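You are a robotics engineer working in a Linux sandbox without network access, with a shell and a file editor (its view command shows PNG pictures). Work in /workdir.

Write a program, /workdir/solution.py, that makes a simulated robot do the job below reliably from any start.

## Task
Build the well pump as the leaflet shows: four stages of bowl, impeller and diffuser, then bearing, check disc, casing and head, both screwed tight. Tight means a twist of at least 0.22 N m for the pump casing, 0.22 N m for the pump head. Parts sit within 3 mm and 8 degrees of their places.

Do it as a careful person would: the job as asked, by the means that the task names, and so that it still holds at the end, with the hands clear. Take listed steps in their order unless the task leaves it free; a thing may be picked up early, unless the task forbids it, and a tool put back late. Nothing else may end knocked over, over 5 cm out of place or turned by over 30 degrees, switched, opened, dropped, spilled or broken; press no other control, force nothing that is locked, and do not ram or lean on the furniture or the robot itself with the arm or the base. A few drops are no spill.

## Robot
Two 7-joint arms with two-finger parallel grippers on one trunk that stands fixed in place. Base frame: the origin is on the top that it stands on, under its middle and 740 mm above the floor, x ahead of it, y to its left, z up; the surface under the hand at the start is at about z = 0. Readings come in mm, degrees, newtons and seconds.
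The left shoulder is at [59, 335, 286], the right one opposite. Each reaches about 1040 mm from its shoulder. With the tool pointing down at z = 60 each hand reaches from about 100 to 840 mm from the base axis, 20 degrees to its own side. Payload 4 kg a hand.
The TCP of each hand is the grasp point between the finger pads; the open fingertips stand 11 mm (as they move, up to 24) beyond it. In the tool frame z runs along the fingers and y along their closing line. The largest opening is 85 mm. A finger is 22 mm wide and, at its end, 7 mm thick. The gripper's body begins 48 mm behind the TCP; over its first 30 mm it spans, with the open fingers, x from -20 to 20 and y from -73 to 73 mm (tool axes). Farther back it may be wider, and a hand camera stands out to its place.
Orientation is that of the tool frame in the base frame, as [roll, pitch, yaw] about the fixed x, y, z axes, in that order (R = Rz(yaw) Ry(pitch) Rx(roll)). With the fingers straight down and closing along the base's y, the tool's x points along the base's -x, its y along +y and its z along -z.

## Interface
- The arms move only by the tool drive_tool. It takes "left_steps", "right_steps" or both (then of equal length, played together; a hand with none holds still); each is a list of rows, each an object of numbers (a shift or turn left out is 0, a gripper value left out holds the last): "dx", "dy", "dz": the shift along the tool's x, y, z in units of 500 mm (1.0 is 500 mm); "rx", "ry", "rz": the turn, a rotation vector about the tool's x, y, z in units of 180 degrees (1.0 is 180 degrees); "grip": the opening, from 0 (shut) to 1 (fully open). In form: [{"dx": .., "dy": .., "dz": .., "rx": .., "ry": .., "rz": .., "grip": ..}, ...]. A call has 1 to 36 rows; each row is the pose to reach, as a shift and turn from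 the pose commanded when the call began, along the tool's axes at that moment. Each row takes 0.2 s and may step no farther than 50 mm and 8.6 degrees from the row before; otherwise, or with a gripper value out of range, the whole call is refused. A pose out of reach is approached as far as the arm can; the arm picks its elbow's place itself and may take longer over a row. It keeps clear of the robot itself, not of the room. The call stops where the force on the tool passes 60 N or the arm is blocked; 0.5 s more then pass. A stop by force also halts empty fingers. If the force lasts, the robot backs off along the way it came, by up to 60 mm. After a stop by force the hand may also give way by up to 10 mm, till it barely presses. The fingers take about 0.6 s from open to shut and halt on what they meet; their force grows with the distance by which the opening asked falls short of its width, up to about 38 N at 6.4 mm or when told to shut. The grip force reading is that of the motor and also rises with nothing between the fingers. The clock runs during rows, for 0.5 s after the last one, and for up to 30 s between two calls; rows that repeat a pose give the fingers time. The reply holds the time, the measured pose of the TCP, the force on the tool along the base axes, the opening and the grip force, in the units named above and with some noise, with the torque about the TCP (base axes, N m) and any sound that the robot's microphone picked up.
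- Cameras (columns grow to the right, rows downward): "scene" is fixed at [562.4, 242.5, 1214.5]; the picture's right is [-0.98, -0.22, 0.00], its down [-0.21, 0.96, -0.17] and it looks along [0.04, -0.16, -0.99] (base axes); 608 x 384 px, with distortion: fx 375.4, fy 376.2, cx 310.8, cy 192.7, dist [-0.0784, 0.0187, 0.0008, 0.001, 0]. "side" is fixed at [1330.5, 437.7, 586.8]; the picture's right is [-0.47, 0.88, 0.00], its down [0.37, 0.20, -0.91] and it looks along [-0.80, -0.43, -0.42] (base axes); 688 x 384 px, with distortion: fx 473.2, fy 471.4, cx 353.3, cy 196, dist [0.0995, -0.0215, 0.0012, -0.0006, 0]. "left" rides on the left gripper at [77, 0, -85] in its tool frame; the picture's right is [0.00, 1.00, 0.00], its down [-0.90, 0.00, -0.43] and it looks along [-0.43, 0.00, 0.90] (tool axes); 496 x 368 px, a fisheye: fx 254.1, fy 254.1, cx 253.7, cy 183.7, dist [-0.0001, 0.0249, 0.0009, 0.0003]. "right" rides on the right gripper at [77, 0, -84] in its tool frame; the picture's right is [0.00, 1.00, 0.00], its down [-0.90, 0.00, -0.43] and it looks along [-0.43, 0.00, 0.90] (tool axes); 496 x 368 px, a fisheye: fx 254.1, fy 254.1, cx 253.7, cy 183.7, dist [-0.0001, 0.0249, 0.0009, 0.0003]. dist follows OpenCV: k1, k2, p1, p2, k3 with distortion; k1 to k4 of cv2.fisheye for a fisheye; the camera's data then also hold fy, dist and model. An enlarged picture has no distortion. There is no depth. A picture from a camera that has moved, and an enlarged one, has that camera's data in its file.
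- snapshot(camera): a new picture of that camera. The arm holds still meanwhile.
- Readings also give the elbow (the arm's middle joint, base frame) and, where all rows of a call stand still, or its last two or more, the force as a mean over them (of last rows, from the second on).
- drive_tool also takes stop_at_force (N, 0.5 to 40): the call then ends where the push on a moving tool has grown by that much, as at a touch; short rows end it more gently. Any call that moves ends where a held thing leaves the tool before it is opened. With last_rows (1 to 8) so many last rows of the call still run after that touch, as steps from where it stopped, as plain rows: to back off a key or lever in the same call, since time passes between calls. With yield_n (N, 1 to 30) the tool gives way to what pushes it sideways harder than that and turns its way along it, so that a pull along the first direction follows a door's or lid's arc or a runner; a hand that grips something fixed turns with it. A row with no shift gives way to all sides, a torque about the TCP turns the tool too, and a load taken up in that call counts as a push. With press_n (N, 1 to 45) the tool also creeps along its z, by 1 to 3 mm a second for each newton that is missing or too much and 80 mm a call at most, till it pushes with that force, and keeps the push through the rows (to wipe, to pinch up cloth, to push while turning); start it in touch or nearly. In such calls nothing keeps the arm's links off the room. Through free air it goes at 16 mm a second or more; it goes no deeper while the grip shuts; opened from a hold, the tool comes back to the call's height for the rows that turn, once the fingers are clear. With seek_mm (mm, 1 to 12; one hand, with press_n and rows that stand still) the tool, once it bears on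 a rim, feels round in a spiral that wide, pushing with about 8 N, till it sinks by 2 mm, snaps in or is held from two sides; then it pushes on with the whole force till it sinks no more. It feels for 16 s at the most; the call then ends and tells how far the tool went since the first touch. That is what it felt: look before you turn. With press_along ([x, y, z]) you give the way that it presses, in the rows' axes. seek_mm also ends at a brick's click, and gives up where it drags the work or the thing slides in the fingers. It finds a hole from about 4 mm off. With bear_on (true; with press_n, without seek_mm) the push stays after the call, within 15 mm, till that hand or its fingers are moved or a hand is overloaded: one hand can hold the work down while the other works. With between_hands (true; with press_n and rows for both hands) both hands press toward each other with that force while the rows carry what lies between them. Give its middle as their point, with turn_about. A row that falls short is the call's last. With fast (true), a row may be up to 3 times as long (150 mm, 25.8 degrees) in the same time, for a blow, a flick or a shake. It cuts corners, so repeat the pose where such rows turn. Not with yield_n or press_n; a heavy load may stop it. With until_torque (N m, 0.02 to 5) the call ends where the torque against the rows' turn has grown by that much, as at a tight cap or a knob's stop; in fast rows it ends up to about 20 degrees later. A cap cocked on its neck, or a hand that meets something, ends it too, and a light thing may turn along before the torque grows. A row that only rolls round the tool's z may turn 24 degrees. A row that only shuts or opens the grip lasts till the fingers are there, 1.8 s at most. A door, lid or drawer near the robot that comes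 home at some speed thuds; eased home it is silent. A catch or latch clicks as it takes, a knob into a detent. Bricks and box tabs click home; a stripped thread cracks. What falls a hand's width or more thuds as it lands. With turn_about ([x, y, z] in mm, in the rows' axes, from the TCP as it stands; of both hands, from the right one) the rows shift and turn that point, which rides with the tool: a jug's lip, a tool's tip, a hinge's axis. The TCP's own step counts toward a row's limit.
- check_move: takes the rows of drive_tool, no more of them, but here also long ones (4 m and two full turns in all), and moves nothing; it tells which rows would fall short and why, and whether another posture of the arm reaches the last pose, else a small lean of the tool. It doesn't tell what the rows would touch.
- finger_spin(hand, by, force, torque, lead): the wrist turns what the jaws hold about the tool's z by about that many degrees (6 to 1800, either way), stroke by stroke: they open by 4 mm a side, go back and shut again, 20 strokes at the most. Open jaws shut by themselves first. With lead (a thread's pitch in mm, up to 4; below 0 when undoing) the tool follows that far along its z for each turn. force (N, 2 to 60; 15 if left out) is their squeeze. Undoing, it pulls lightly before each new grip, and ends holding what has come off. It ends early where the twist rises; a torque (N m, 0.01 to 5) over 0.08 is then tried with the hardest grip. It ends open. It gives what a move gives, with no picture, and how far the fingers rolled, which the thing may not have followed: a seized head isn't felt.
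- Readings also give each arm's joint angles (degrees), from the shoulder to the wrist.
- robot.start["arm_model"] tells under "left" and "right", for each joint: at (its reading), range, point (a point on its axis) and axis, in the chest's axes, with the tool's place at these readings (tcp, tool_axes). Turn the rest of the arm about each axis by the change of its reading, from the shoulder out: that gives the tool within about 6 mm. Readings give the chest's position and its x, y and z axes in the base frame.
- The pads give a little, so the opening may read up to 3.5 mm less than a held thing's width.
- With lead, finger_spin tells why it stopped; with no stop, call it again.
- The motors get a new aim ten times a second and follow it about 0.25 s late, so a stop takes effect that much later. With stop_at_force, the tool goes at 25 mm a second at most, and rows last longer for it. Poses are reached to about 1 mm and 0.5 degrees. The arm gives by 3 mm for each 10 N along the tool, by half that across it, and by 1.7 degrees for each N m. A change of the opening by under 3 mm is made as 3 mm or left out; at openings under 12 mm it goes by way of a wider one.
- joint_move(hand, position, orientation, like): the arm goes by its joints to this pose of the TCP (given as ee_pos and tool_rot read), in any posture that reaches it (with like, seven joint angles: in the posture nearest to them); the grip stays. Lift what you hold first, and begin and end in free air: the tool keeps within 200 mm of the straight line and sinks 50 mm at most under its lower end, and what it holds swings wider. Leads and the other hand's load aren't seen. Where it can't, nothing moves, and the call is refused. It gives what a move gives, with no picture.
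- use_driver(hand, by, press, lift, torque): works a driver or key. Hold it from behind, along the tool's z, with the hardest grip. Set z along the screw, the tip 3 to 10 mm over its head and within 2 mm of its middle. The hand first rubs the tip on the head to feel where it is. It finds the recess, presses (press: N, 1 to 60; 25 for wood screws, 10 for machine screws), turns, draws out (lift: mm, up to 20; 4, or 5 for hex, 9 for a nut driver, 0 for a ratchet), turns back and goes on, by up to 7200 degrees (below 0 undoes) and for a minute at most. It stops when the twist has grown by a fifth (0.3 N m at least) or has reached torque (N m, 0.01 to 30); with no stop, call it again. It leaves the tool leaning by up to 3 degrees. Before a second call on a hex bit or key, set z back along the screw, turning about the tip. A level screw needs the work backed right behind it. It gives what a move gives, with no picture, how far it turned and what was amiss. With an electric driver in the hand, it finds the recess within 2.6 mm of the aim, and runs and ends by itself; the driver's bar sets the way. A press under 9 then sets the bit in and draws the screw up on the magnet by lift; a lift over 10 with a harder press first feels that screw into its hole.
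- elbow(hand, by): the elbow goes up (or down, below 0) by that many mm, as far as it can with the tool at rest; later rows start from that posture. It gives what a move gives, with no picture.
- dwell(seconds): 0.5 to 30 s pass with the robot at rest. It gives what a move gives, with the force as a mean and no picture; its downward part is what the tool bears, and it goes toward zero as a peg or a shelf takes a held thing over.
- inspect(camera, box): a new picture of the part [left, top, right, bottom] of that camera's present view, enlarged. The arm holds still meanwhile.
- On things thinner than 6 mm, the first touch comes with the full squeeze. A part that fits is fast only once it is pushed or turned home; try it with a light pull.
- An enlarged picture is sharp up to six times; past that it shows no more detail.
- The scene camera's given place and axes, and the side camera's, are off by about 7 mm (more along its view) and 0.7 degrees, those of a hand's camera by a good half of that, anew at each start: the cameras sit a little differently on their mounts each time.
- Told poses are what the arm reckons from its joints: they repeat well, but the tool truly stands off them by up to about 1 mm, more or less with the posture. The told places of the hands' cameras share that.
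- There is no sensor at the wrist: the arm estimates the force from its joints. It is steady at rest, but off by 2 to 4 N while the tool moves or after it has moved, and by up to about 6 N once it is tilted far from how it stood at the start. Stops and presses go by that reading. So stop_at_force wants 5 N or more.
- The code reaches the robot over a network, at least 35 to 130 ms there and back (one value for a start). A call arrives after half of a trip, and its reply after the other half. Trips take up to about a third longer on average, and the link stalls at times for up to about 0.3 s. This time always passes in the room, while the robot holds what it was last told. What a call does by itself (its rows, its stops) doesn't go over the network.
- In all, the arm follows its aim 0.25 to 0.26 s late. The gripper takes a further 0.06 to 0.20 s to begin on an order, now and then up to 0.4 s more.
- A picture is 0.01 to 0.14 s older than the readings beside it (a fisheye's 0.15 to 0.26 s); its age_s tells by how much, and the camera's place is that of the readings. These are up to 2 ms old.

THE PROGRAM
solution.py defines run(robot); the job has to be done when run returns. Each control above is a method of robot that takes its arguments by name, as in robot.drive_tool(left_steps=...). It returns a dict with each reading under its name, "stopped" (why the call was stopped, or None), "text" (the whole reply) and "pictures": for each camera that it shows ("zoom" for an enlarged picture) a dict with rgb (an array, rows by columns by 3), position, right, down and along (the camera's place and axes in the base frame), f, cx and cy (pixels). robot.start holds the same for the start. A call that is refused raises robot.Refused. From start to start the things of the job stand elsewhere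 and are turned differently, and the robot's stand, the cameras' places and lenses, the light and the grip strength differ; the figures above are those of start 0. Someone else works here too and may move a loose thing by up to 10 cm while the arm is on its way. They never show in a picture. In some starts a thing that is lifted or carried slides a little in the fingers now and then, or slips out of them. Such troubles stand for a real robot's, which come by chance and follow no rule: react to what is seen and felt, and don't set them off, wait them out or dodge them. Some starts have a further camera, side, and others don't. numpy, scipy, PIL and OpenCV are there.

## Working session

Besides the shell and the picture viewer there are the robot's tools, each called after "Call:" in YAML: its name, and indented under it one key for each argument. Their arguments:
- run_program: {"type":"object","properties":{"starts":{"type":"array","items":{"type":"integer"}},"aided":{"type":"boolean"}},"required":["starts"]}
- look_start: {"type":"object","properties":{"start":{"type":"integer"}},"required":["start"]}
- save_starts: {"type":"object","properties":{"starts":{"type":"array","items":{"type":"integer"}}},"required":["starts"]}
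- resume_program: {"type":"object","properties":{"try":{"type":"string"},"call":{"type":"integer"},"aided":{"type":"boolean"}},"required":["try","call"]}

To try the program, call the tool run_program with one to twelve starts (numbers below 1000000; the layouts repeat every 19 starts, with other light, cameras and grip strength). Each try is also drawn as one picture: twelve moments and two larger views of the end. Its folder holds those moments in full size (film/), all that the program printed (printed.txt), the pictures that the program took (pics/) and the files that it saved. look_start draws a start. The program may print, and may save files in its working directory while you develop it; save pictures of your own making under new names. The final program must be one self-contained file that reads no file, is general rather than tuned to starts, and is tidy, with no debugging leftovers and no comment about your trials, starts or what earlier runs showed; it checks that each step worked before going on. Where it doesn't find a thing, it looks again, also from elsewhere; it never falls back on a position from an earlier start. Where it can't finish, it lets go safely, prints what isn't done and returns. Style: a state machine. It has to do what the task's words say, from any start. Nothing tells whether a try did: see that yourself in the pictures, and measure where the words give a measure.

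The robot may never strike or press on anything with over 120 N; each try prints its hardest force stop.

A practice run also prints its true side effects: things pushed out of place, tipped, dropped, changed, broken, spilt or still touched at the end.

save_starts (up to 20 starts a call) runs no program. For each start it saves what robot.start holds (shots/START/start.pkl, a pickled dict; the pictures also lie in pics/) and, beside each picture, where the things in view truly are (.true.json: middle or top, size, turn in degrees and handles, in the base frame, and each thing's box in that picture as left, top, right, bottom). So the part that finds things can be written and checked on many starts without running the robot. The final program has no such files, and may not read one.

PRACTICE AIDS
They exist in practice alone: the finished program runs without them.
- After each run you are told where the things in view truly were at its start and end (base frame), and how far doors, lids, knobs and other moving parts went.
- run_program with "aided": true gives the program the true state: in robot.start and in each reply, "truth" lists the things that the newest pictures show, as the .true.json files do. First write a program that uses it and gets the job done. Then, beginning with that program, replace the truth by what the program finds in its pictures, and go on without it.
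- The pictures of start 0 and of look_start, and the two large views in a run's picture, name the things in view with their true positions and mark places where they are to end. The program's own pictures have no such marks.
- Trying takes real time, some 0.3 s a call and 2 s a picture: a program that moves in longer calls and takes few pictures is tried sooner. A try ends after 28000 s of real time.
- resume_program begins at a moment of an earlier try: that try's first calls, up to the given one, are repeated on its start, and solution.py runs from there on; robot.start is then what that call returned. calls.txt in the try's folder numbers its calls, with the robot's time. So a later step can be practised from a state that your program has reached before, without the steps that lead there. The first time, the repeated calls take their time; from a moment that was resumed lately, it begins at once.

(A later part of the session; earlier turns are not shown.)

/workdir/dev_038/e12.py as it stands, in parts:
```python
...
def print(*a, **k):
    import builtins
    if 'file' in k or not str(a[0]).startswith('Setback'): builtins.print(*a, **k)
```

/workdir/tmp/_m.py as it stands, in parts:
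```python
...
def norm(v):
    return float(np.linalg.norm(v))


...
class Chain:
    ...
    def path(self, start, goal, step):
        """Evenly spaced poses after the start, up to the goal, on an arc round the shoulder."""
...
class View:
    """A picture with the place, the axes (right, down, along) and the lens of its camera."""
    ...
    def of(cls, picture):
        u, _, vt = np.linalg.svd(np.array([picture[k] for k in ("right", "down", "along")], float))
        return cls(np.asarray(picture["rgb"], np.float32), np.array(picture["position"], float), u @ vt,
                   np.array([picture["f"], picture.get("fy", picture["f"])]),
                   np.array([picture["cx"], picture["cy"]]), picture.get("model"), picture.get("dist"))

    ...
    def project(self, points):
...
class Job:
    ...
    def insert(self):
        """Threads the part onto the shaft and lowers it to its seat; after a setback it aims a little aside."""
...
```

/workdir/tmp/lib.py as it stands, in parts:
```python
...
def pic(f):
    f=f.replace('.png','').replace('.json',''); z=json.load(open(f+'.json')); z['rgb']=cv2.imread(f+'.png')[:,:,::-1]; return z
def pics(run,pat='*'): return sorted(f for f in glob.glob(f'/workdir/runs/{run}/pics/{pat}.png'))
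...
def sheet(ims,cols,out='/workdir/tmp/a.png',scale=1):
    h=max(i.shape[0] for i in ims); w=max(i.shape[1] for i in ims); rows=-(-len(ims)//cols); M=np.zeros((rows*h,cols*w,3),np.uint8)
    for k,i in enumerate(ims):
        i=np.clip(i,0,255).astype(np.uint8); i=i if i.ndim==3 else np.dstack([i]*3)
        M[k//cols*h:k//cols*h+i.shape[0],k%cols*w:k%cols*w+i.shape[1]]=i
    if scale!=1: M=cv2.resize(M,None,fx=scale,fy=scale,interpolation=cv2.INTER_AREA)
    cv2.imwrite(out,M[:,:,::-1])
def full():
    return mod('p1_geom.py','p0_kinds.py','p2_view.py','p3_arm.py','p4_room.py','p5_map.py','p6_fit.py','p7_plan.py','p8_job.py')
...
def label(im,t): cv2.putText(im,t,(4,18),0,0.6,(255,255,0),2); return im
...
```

View /workdir/runs/041_start135/film.png

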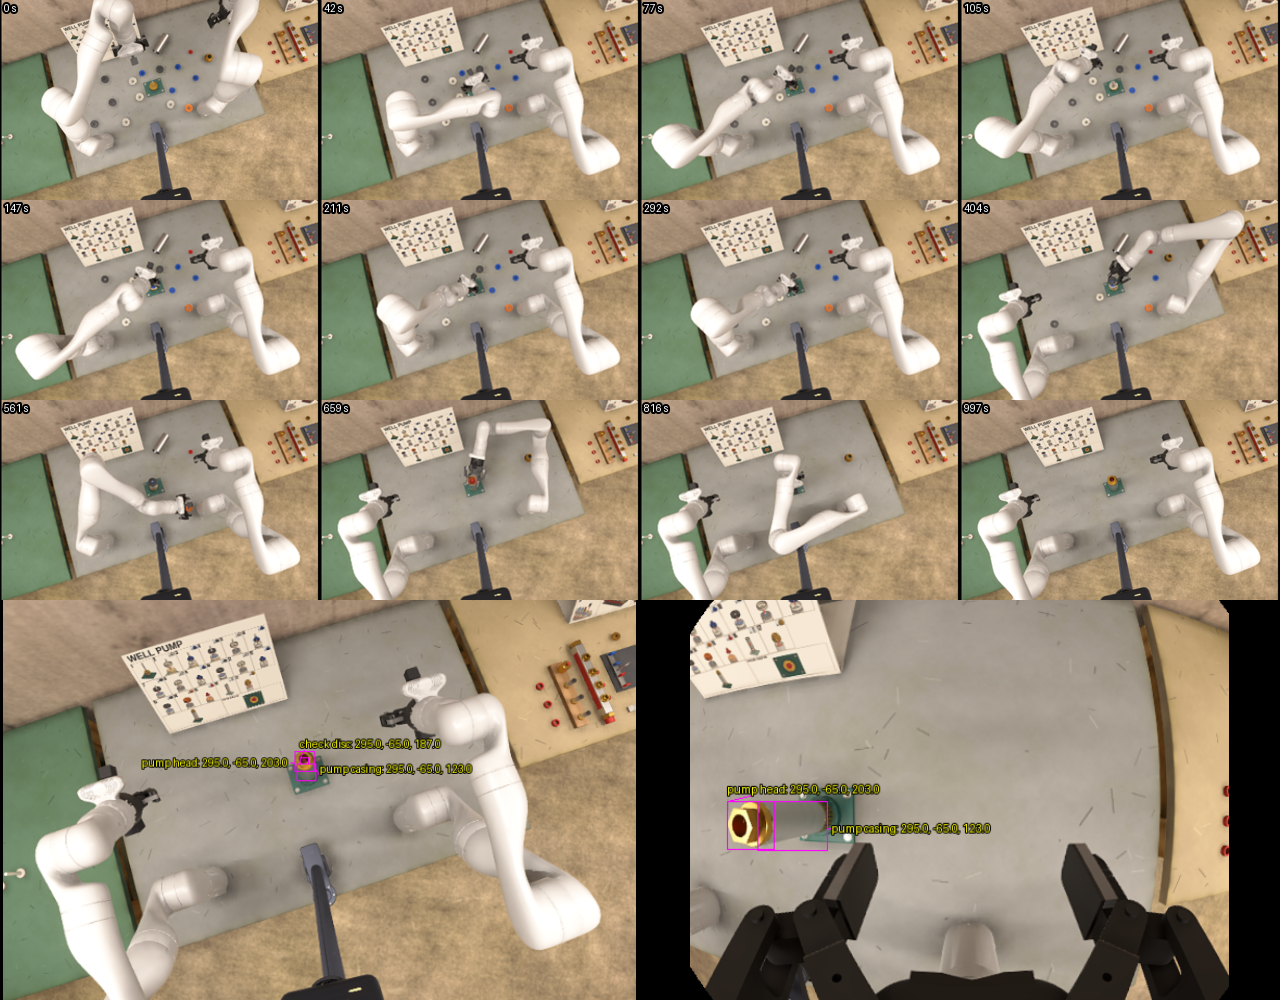

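View /workdir/runs/041_start140/film.png

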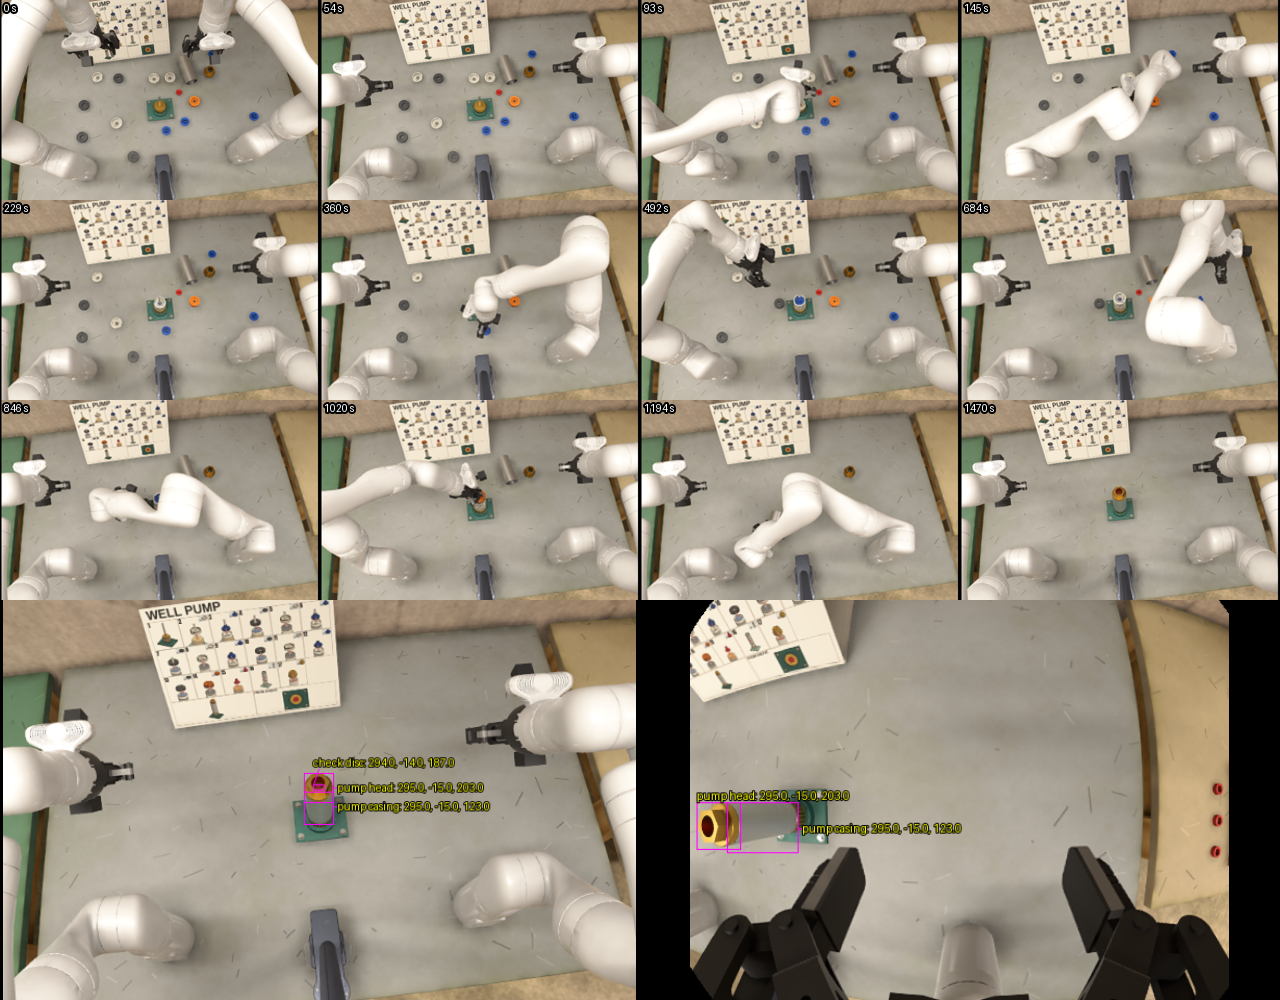

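```bash
cd /workdir && cat > tmp/z22.py <<'E'
import sys; sys.path.insert(0,'/workdir/tmp')
from lib import *
ims=[]
for s in range(133,145):
    f=sorted(glob.glob(f'/workdir/runs/041_start{s}/film/*.png'))[-1]; im=cv2.resize(cv2.imread(f)[:,:,::-1],(440,275),interpolation=cv2.INTER_AREA); ims.append(label(im.copy(),str(s)))
sheet(ims,4,'/workdir/tmp/a.png')
S=full(); P={135:(295,-65),138:(345,-65),139:(345,35),143:(345,-15)}; ims=[]
for s,p in P.items():
    keep=[]
    for f in pics(f'041_start{s}','*zoom'):
        z=pic(f); c=np.array(z['position']); a=np.array(z['along'])
        if c[2]>600: continue
        v=S.View.of(z); q=v.project(np.array([[*p,c[2]-130.]]))[0]
        if S.norm(c[:2]-p)<90 and c[2]<335 and len(keep)<30 and int(f.split('/')[-1][:3])>40: keep.append((f,c[2]))
    print(s,len(keep),[round(h) for _,h in keep])
    row=[label(cv2.resize(cv2.imread(f)[:,:,::-1],(110,110),interpolation=cv2.INTER_AREA).copy(),str(s) if i==0 else '') for i,(f,_) in enumerate(keep[:15])]
    ims+=row+[np.zeros((110,110,3),np.uint8)]*(15-len(row))
sheet(ims,15,'/workdir/tmp/b.png')
E
python3 tmp/z22.py
```

```text
135 18 [200, 212, 212, 224, 236, 239, 252, 262, 265, 276, 286, 288, 300, 320, 226, 231, 271, 298]
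138 18 [200, 213, 213, 225, 236, 238, 250, 260, 263, 274, 284, 287, 299, 320, 199, 232, 269, 296]
139 18 [200, 211, 213, 225, 237, 238, 251, 261, 264, 276, 288, 288, 299, 320, 215, 242, 273, 297]
143 16 [200, 212, 213, 225, 237, 238, 251, 262, 263, 276, 291, 289, 300, 241, 273, 296]
```

View /workdir/tmp/a.png

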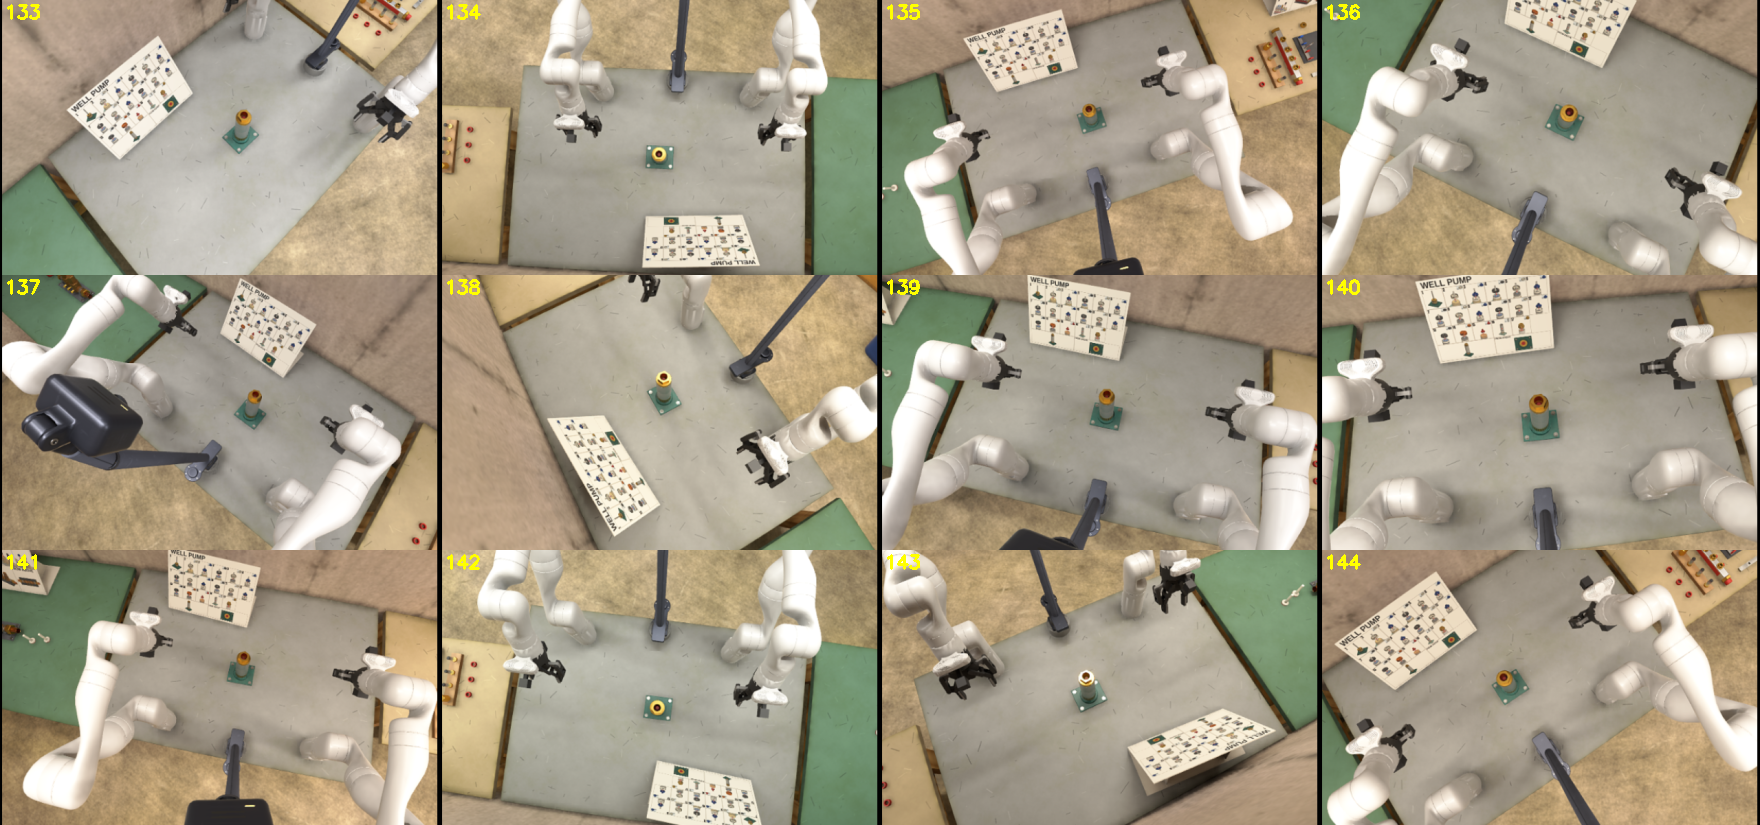

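View /workdir/tmp/b.png

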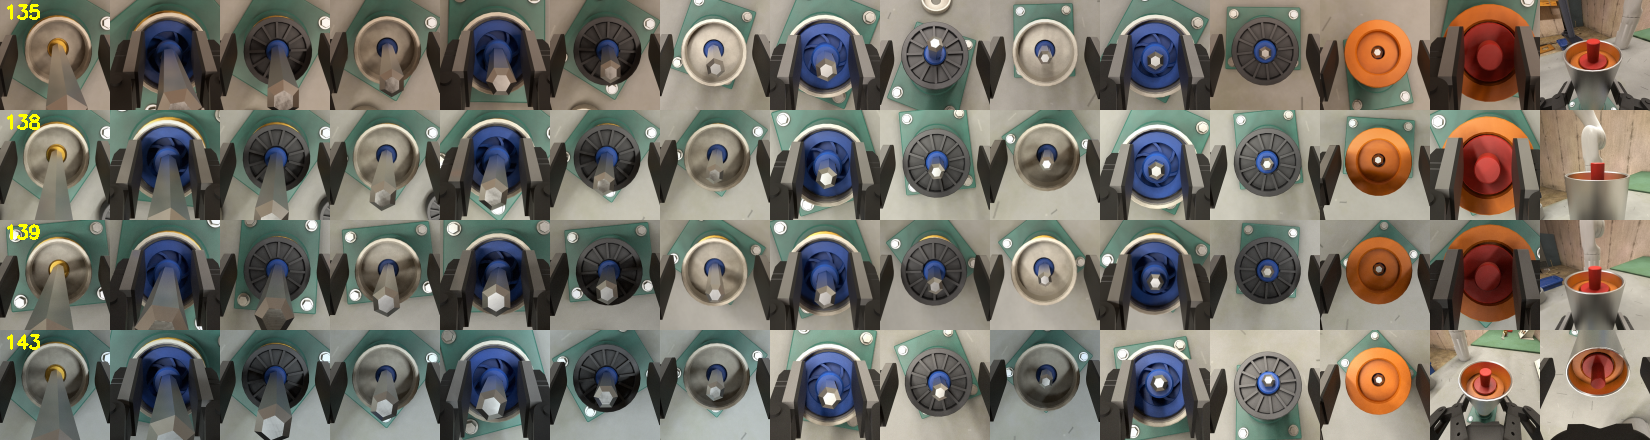

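Call:
run_program:
  starts: [145,146,147,148,149,150,151]

```text
start 145: the program ran to its end; ended at 1095 s after 612 calls; force stops 0; side effects: none; picture: runs/042_start145/film.png
truly, at the start (base frame, mm): pump bowl middle [265.0, 385.0, 7.0], turned 154.0 degrees; pump impeller middle [293.0, -142.0, 12.0], turned 177.0 degrees; pump diffuser middle [512.0, 274.0, 7.0], turned 30.0 degrees; pump bowl middle [462.0, 382.0, 7.0], turned 157.0 degrees; pump impeller middle [284.0, -52.0, 12.0], turned -28.0 degrees; pump diffuser middle [226.0, 241.0, 7.0], turned -19.0 degrees; pump bowl middle [469.0, 162.0, 7.0], turned -152.0 degrees; pump impeller middle [333.0, -314.0, 12.0], turned 141.0 degrees; pump diffuser middle [540.0, 18.0, 7.0], turned 49.0 degrees; pump bowl middle [318.0, 200.0, 7.0], turned 33.0 degrees; pump impeller middle [236.0, 58.0, 12.0], turned -116.0 degrees; pump diffuser middle [416.0, 279.0, 7.0], turned -113.0 degrees; top bearing middle [155.0, -275.0, 9.0], turned -158.0 degrees; check disc middle [507.0, -72.0, 13.0], turned 89.0 degrees; pump casing middle [452.0, 37.0, 28.0], turned 77.0 degrees; pump head middle [434.0, -166.0, 20.0], turned 56.0 degrees
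truly, at the end (base frame, mm): pump bowl middle [345.0, 35.0, 144.0], turned 6.0 degrees; pump impeller middle [345.0, 35.0, 78.0], turned 150.0 degrees; pump diffuser middle [345.0, 35.0, 81.0], turned 30.0 degrees; pump bowl middle [345.0, 35.0, 95.0], turned -172.0 degrees; pump impeller middle [345.0, 35.0, 128.0], turned -30.0 degrees; pump diffuser middle [345.0, 35.0, 156.0], turned 14.0 degrees; pump bowl middle [345.0, 35.0, 70.0], turned -171.0 degrees; pump impeller middle [345.0, 35.0, 153.0], turned -90.0 degrees; pump diffuser middle [345.0, 35.0, 131.0], turned 81.0 degrees; pump bowl middle [345.0, 35.0, 120.0], turned 41.0 degrees; pump impeller middle [345.0, 35.0, 103.0], turned -150.0 degrees; pump diffuser middle [345.0, 35.0, 106.0], turned -99.0 degrees; top bearing middle [345.0, 35.0, 171.0], turned 98.0 degrees; check disc middle [346.0, 35.0, 187.0], turned 54.0 degrees; pump casing middle [345.0, 35.0, 123.0], turned -134.0 degrees; pump head middle [345.0, 35.0, 203.0], turned 66.0 degrees
Setback in the step to put on the check disc (check): it does not rest on its seat
The pump is built and screwed tight.

start 146: the program ran to its end; ended at 1091 s after 622 calls; force stops 0; side effects: none; picture: runs/042_start146/film.png
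truly, at the start (base frame, mm): pump bowl middle [243.0, 355.0, 7.0], turned 73.0 degrees; pump impeller middle [224.0, 51.0, 12.0], turned 4.0 degrees; pump diffuser middle [299.0, 91.0, 7.0], turned 81.0 degrees; pump bowl middle [390.0, 99.0, 7.0], turned -137.0 degrees; pump impeller middle [218.0, -113.0, 12.0], turned -28.0 degrees; pump diffuser middle [509.0, 39.0, 7.0], turned -15.0 degrees; pump bowl middle [265.0, 208.0, 7.0], turned -118.0 degrees; pump impeller middle [376.0, -402.0, 12.0], turned -134.0 degrees; pump diffuser middle [369.0, 251.0, 7.0], turned -46.0 degrees; pump bowl middle [491.0, -41.0, 7.0], turned -79.0 degrees; pump impeller middle [236.0, -335.0, 12.0], turned 102.0 degrees; pump diffuser middle [480.0, 155.0, 7.0], turned -13.0 degrees; top bearing middle [459.0, -434.0, 9.0], turned 22.0 degrees; check disc middle [291.0, -148.0, 13.0], turned -39.0 degrees; pump casing middle [599.0, -231.0, 28.0], turned -112.0 degrees; pump head middle [434.0, -154.0, 20.0], turned -120.0 degrees
truly, at the end (base frame, mm): pump bowl middle [345.0, -65.0, 144.0], turned -174.0 degrees; pump impeller middle [345.0, -65.0, 103.0], turned 91.0 degrees; pump diffuser middle [345.0, -65.0, 131.0], turned 23.0 degrees; pump bowl middle [345.0, -65.0, 95.0], turned -128.0 degrees; pump impeller middle [345.0, -65.0, 78.0], turned -30.0 degrees; pump diffuser middle [345.0, -66.0, 106.0], turned -37.0 degrees; pump bowl middle [345.0, -65.0, 120.0], turned 113.0 degrees; pump impeller middle [345.0, -65.0, 128.0], turned -90.0 degrees; pump diffuser middle [345.0, -65.0, 156.0], turned -60.0 degrees; pump bowl middle [345.0, -65.0, 70.0], turned -94.0 degrees; pump impeller middle [345.0, -65.0, 153.0], turned 90.0 degrees; pump diffuser middle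 [345.0, -65.0, 81.0], turned -43.0 degrees; top bearing middle [345.0, -65.0, 171.0], turned 100.0 degrees; check disc middle [345.0, -65.0, 187.0], turned -60.0 degrees; pump casing middle [345.0, -65.0, 123.0], turned -49.0 degrees; pump head middle [345.0, -65.0, 203.0], turned -133.0 degrees
Setback in the step to put on the diffuser (grasp): the fingers shut to 0 mm
Setback in the step to put on the bowl (carry): stopped in row 6 (left hand): the held thing left the tool; the commanded pose is now the measured one
The pump is built and screwed tight.

start 147: the program ran to its end; ended at 989 s after 596 calls; force stops 0; side effects: none; picture: runs/042_start147/film.png
truly, at the start (base frame, mm): pump bowl middle [458.0, -75.0, 7.0], turned -30.0 degrees; pump impeller middle [272.0, -149.0, 12.0], turned -95.0 degrees; pump diffuser middle [174.0, 180.0, 7.0], turned 150.0 degrees; pump bowl middle [471.0, 212.0, 7.0], turned 65.0 degrees; pump impeller middle [183.0, -110.0, 12.0], turned -55.0 degrees; pump diffuser middle [495.0, 323.0, 7.0], turned -18.0 degrees; pump bowl middle [644.0, -82.0, 7.0], turned 65.0 degrees; pump impeller middle [346.0, -210.0, 12.0], turned -131.0 degrees; pump diffuser middle [494.0, 32.0, 7.0], turned 155.0 degrees; pump bowl middle [336.0, 292.0, 7.0], turned 180.0 degrees; pump impeller middle [522.0, -197.0, 12.0], turned 158.0 degrees; pump diffuser middle [385.0, 95.0, 7.0], turned 67.0 degrees; top bearing middle [371.0, -309.0, 9.0], turned -145.0 degrees; check disc middle [232.0, 39.0, 13.0], turned 101.0 degrees; pump casing middle [581.0, -306.0, 28.0], turned -31.0 degrees; pump head middle [194.0, -383.0, 20.0], turned 26.0 degrees
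truly, at the end (base frame, mm): pump bowl middle [346.0, -65.0, 70.0], turned -38.0 degrees; pump impeller middle [345.0, -65.0, 153.0], turned -91.0 degrees; pump diffuser middle [345.0, -65.0, 156.0], turned 122.0 degrees; pump bowl middle [345.0, -65.0, 95.0], turned 57.0 degrees; pump impeller middle [345.0, -65.0, 78.0], turned -30.0 degrees; pump diffuser middle [345.0, -65.0, 106.0], turned -100.0 degrees; pump bowl middle [345.0, -65.0, 120.0], turned 4.0 degrees; pump impeller middle [345.0, -65.0, 103.0], turned -90.0 degrees; pump diffuser middle [346.0, -65.0, 81.0], turned 136.0 degrees; pump bowl middle [345.0, -65.0, 144.0], turned -134.0 degrees; pump impeller middle [345.0, -65.0, 128.0], turned 150.0 degrees; pump diffuser middle [345.0, -65.0, 131.0], turned 75.0 degrees; top bearing middle [345.0, -65.0, 171.0], turned -163.0 degrees; check disc middle [344.0, -65.0, 187.0], turned 47.0 degrees; pump casing middle [345.0, -65.0, 123.0], turned 55.0 degrees; pump head middle [345.0, -65.0, 203.0], turned -23.0 degrees
Setback in the step to put on the impeller (grasp): the fingers shut to 0 mm
The pump is built and screwed tight.

start 148: the program ran to its end; ended at 1079 s after 625 calls; force stops 0; side effects: none; picture: runs/042_start148/film.png
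truly, at the start (base frame, mm): pump bowl middle [333.0, 286.0, 7.0], turned -30.0 degrees; pump impeller middle [373.0, -117.0, 12.0], turned 0.0 degrees; pump diffuser middle [327.0, 431.0, 7.0], turned 74.0 degrees; pump bowl middle [224.0, 223.0, 7.0], turned -154.0 degrees; pump impeller middle [164.0, 136.0, 12.0], turned -102.0 degrees; pump diffuser middle [353.0, 549.0, 7.0], turned 103.0 degrees; pump bowl middle [475.0, 85.0, 7.0], turned -173.0 degrees; pump impeller middle [454.0, -34.0, 12.0], turned 70.0 degrees; pump diffuser middle [150.0, 437.0, 7.0], turned 44.0 degrees; pump bowl middle [431.0, 210.0, 7.0], turned -102.0 degrees; pump impeller middle [630.0, 81.0, 12.0], turned 104.0 degrees; pump diffuser middle [472.0, 398.0, 7.0], turned -114.0 degrees; top bearing middle [175.0, -137.0, 9.0], turned 151.0 degrees; check disc middle [210.0, 16.0, 13.0], turned 156.0 degrees; pump casing middle [317.0, -11.0, 28.0], turned 140.0 degrees; pump head middle [449.0, -126.0, 20.0], turned 28.0 degrees
truly, at the end (base frame, mm): pump bowl middle [345.0, 135.0, 120.0], turned -24.0 degrees; pump diffuser middle [345.0, 135.0, 131.0], turned 50.0 degrees; pump bowl middle [345.0, 135.0, 144.0], turned -100.0 degrees; pump impeller middle [345.0, 135.0, 153.0], turned -90.0 degrees; pump diffuser middle [345.0, 135.0, 106.0], turned 152.0 degrees; pump bowl middle [345.0, 135.0, 70.0], turned -139.0 degrees; pump impeller middle [345.0, 135.0, 128.0], turned -154.0 degrees; pump diffuser middle [345.0, 136.0, 156.0], turned 37.0 degrees; pump bowl middle [345.0, 135.0, 95.0], turned -88.0 degrees; pump impeller middle [345.0, 135.0, 103.0], turned 149.0 degrees; pump diffuser middle [345.0, 135.0, 81.0], turned 173.0 degrees; top bearing middle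 [345.0, 136.0, 171.0], turned 161.0 degrees; check disc middle [345.0, 136.0, 187.0], turned -59.0 degrees; pump casing middle [345.0, 135.0, 123.0], turned -61.0 degrees; pump head middle [345.0, 135.0, 203.0], turned 90.0 degrees
Setback in the step to put on the bowl (grasp): stopped in row 7 (left hand): the held thing left the tool; the commanded pose is now the measured one
Setback in the step to put on the casing (grasp): stopped in row 5 (left hand): the held thing left the tool; the commanded pose is now the measured one
The pump is built and screwed tight.

start 149: the program ran to its end; ended at 1053 s after 581 calls; force stops 0; side effects: none; picture: runs/042_start149/film.png
truly, at the start (base frame, mm): pump bowl middle [460.0, 141.0, 7.0], turned 165.0 degrees; pump impeller middle [470.0, -189.0, 12.0], turned 34.0 degrees; pump diffuser middle [716.0, 39.0, 7.0], turned 155.0 degrees; pump bowl middle [945.0, -33.0, 7.0], turned 103.0 degrees; pump impeller middle [259.0, 140.0, 12.0], turned 118.0 degrees; pump diffuser middle [811.0, 159.0, 7.0], turned 90.0 degrees; pump bowl middle [860.0, -160.0, 7.0], turned 30.0 degrees; pump impeller middle [595.0, 48.0, 12.0], turned 141.0 degrees; pump diffuser middle [720.0, -141.0, 7.0], turned 144.0 degrees; pump bowl middle [615.0, -51.0, 7.0], turned -61.0 degrees; pump impeller middle [510.0, -107.0, 12.0], turned 166.0 degrees; pump diffuser middle [611.0, 179.0, 7.0], turned -131.0 degrees; top bearing middle [360.0, 236.0, 9.0], turned 83.0 degrees; check disc middle [405.0, -296.0, 13.0], turned 99.0 degrees; pump casing middle [281.0, -96.0, 28.0], turned 7.0 degrees; pump head middle [84.0, 192.0, 20.0], turned 13.0 degrees
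truly, at the end (base frame, mm): pump bowl middle [485.0, 5.0, 70.0], turned 123.0 degrees; pump impeller middle [485.0, 5.0, 103.0], turned 61.0 degrees; pump diffuser middle [485.0, 5.0, 106.0], turned 141.0 degrees; pump bowl middle [485.0, 5.0, 144.0], turned 121.0 degrees; pump impeller middle [485.0, 5.0, 153.0], turned 178.0 degrees; pump diffuser middle [485.0, 5.0, 131.0], turned 64.0 degrees; pump bowl middle [484.0, 5.0, 120.0], turned 55.0 degrees; pump impeller middle [485.0, 5.0, 78.0], turned 119.0 degrees; pump diffuser middle [485.0, 5.0, 156.0], turned 142.0 degrees; pump bowl middle [485.0, 5.0, 95.0], turned -47.0 degrees; pump impeller middle [485.0, 5.0, 128.0], turned 120.0 degrees; pump diffuser middle [485.0, 5.0, 81.0], turned -152.0 degrees; top bearing middle [485.0, 4.0, 171.0], turned 136.0 degrees; check disc middle [484.0, 3.0, 187.0], turned 134.0 degrees; pump casing middle [485.0, 5.0, 123.0], turned 72.0 degrees; pump head middle [485.0, 5.0, 203.0], turned -160.0 degrees
The pump is built and screwed tight.

start 150: the program ran to its end; ended at 998 s after 591 calls; force stops 0; side effects: none; picture: runs/042_start150/film.png
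truly, at the start (base frame, mm): pump bowl middle [602.0, 66.0, 7.0], turned -23.0 degrees; pump impeller middle [131.0, -68.0, 12.0], turned 30.0 degrees; pump diffuser middle [657.0, -9.0, 7.0], turned -91.0 degrees; pump bowl middle [415.0, -130.0, 7.0], turned -162.0 degrees; pump impeller middle [56.0, 87.0, 12.0], turned -179.0 degrees; pump diffuser middle [796.0, 13.0, 7.0], turned 52.0 degrees; pump bowl middle [684.0, 204.0, 7.0], turned 52.0 degrees; pump impeller middle [289.0, -79.0, 12.0], turned 178.0 degrees; pump diffuser middle [637.0, -113.0, 7.0], turned -1.0 degrees; pump bowl middle [890.0, -107.0, 7.0], turned -49.0 degrees; pump impeller middle [329.0, -250.0, 12.0], turned 60.0 degrees; pump diffuser middle [790.0, -187.0, 7.0], turned 168.0 degrees; top bearing middle [458.0, 121.0, 9.0], turned 168.0 degrees; check disc middle [381.0, 136.0, 13.0], turned -154.0 degrees; pump casing middle [182.0, -191.0, 28.0], turned 85.0 degrees; pump head middle [192.0, 145.0, 20.0], turned -117.0 degrees
truly, at the end (base frame, mm): pump bowl middle [485.0, 5.0, 70.0], turned -34.0 degrees; pump impeller middle [485.0, 5.0, 103.0], turned 120.0 degrees; pump diffuser middle [485.0, 5.0, 81.0], turned -99.0 degrees; pump bowl middle [485.0, 5.0, 120.0], turned -155.0 degrees; pump impeller middle [485.0, 5.0, 153.0], turned 58.0 degrees; pump diffuser middle [485.0, 5.0, 131.0], turned 39.0 degrees; pump bowl middle [485.0, 5.0, 95.0], turned 26.0 degrees; pump impeller middle [485.0, 5.0, 78.0], turned 179.0 degrees; pump diffuser middle [485.0, 5.0, 106.0], turned 0.0 degrees; pump bowl middle [485.0, 5.0, 144.0], turned -26.0 degrees; pump impeller middle [485.0, 5.0, 128.0], turned 59.0 degrees; pump diffuser middle [485.0, 5.0, 156.0], turned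 166.0 degrees; top bearing middle [485.0, 5.0, 171.0], turned 144.0 degrees; check disc middle [485.0, 5.0, 187.0], turned 139.0 degrees; pump casing middle [485.0, 5.0, 123.0], turned -166.0 degrees; pump head middle [485.0, 5.0, 203.0], turned 5.0 degrees
Setback in the step to put on the bowl (grasp): the fingers shut to 0 mm
The pump is built and screwed tight.

start 151: the program ran to its end; ended at 1024 s after 562 calls; force stops 0; side effects: none; picture: runs/042_start151/film.png
truly, at the start (base frame, mm): pump bowl middle [146.0, 71.0, 7.0], turned 78.0 degrees; pump impeller middle [461.0, -189.0, 12.0], turned -71.0 degrees; pump diffuser middle [211.0, -42.0, 7.0], turned 136.0 degrees; pump bowl middle [532.0, 90.0, 7.0], turned 66.0 degrees; pump impeller middle [196.0, -476.0, 12.0], turned 62.0 degrees; pump diffuser middle [424.0, 119.0, 7.0], turned -163.0 degrees; pump bowl middle [126.0, 215.0, 7.0], turned 117.0 degrees; pump impeller middle [326.0, -235.0, 12.0], turned 7.0 degrees; pump diffuser middle [506.0, -2.0, 7.0], turned 7.0 degrees; pump bowl middle [375.0, 391.0, 7.0], turned 152.0 degrees; pump impeller middle [167.0, -154.0, 12.0], turned -9.0 degrees; pump diffuser middle [501.0, 243.0, 7.0], turned -108.0 degrees; top bearing middle [467.0, -324.0, 9.0], turned -82.0 degrees; check disc middle [518.0, -256.0, 13.0], turned -170.0 degrees; pump casing middle [223.0, -349.0, 28.0], turned 120.0 degrees; pump head middle [442.0, -460.0, 20.0], turned -72.0 degrees
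truly, at the end (base frame, mm): pump bowl middle [346.0, -65.0, 144.0], turned 38.0 degrees; pump impeller middle [345.0, -65.0, 103.0], turned -90.0 degrees; pump diffuser middle [346.0, -65.0, 156.0], turned -150.0 degrees; pump bowl middle [345.0, -65.0, 70.0], turned 39.0 degrees; pump impeller middle [345.0, -65.0, 153.0], turned 88.0 degrees; pump diffuser middle [346.0, -65.0, 131.0], turned -131.0 degrees; pump bowl middle [346.0, -65.0, 120.0], turned 102.0 degrees; pump impeller middle [345.0, -65.0, 128.0], turned -30.0 degrees; pump diffuser middle [345.0, -65.0, 81.0], turned -19.0 degrees; pump bowl middle [345.0, -65.0, 95.0], turned 161.0 degrees; pump impeller middle [345.0, -65.0, 78.0], turned 31.0 degrees; pump diffuser middle [346.0, -65.0, 106.0], turned -151.0 degrees; top bearing middle [346.0, -65.0, 171.0], turned -72.0 degrees; check disc middle [345.0, -65.0, 187.0], turned -167.0 degrees; pump casing middle [345.0, -65.0, 123.0], turned 154.0 degrees; pump head middle [345.0, -65.0, 203.0], turned 36.0 degrees
The pump is built and screwed tight.
```

```bash
cd /workdir && md5sum solution.py runs/04[12]_start*/solution.py | cut -c1-32 | sort | uniq -c && grep -h Setback runs/04[12]_start*/printed.txt | sed 's/.*): //; s/stopped in row.*the held/the held/; s/;.*//' | sort | uniq -c; grep -l Setback runs/04[12]_start*/printed.txt | wc -l; grep -H Setback runs/04[12]_start*/printed.txt | cut -c6-150
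cat > tmp/z23.py <<'E'
import sys; sys.path.insert(0,'/workdir/tmp')
from lib import *
ims=[]
for s in range(145,152):
    f=sorted(glob.glob(f'/workdir/runs/042_start{s}/film/*.png'))[-1]; im=cv2.resize(cv2.imread(f)[:,:,::-1],(440,275),interpolation=cv2.INTER_AREA); ims.append(label(im.copy(),str(s)))
keep=[f for f in pics('042_start148','*zoom') if (c:=np.array(pic(f)['position']))[2]<335 and np.linalg.norm(c[:2]-(345,135))<90 and int(f.split('/')[-1][:3])>40][:15]
sheet([cv2.resize(cv2.imread(f)[:,:,::-1],(88,88),interpolation=cv2.INTER_AREA) for f in keep],5,'/workdir/tmp/b.png')
ims.append(label(cv2.imread('/workdir/tmp/b.png')[:,:,::-1].copy(),'148'))
sheet(ims,4,'/workdir/tmp/a.png')
E
python3 tmp/z23.py
```

```text
     20 da5cea584bae813d1c5bea41c4afb4ad
      1 it does not rest on its seat
      6 the fingers shut to 0 mm
      6 the held thing left the tool
      1 the left hand fell short
9
041_start136/printed.txt:Setback in the step to put on the impeller (grasp): the fingers shut to 0 mm
041_start139/printed.txt:Setback in the step to put on the diffuser (carry): stopped in row 5 (left hand): the held thing left the tool; the comm
041_start140/printed.txt:Setback in the step to put on the diffuser (carry): stopped in row 9 (right hand): the held thing left the tool; the com
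041_start140/printed.txt:Setback in the step to put on the bowl (insert): the left hand fell short
041_start140/printed.txt:Setback in the step to put on the impeller (carry): stopped in row 6 (right hand): the held thing left the tool; the com
041_start140/printed.txt:Setback in the step to put on the diffuser (grasp): the fingers shut to 0 mm
041_start142/printed.txt:Setback in the step to put on the diffuser (grasp): the fingers shut to 0 mm
042_start145/printed.txt:Setback in the step to put on the check disc (check): it does not rest on its seat
042_start146/printed.txt:Setback in the step to put on the diffuser (grasp): the fingers shut to 0 mm
042_start146/printed.txt:Setback in the step to put on the bowl (carry): stopped in row 6 (left hand): the held thing left the tool; the commande
042_start147/printed.txt:Setback in the step to put on the impeller (grasp): the fingers shut to 0 mm
042_start148/printed.txt:Setback in the step to put on the bowl (grasp): stopped in row 7 (left hand): the held thing left the tool; the commande
042_start148/printed.txt:Setback in the step to put on the casing (grasp): stopped in row 5 (left hand): the held thing left the tool; the comman
042_start150/printed.txt:Setback in the step to put on the bowl (grasp): the fingers shut to 0 mm
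```

View /workdir/tmp/a.png

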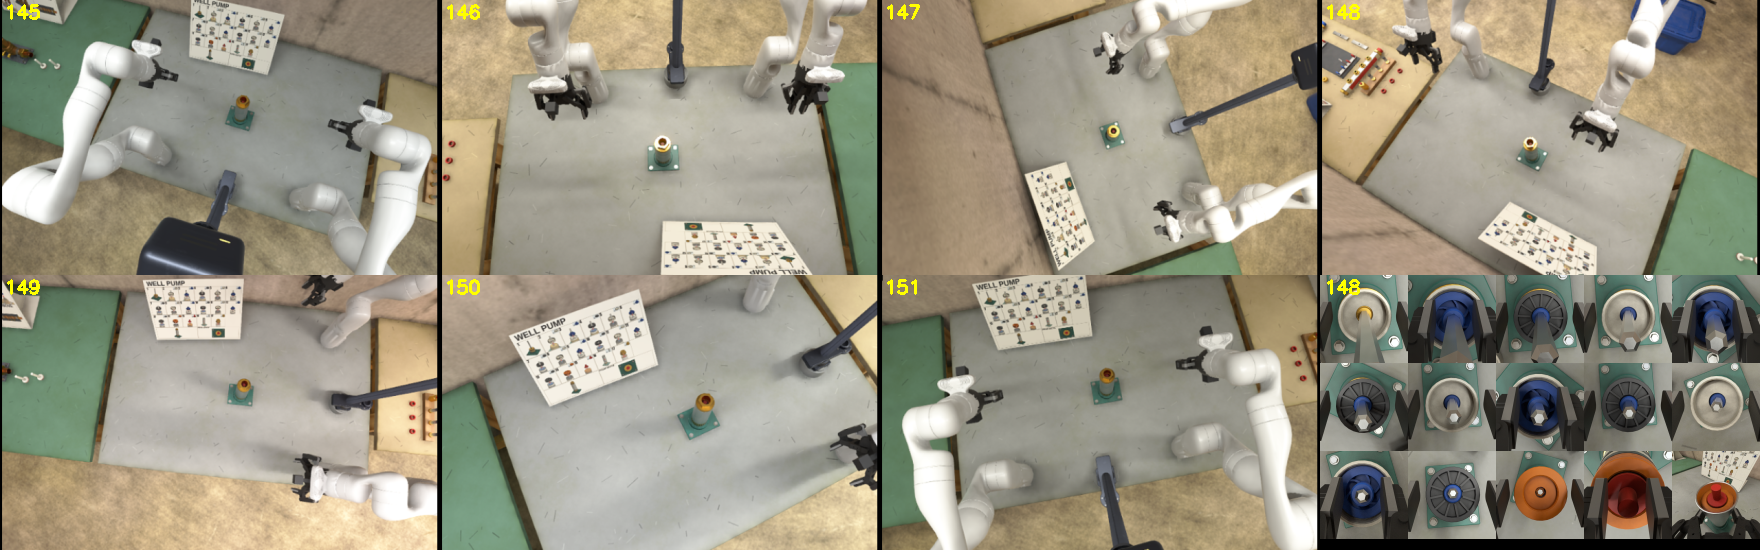

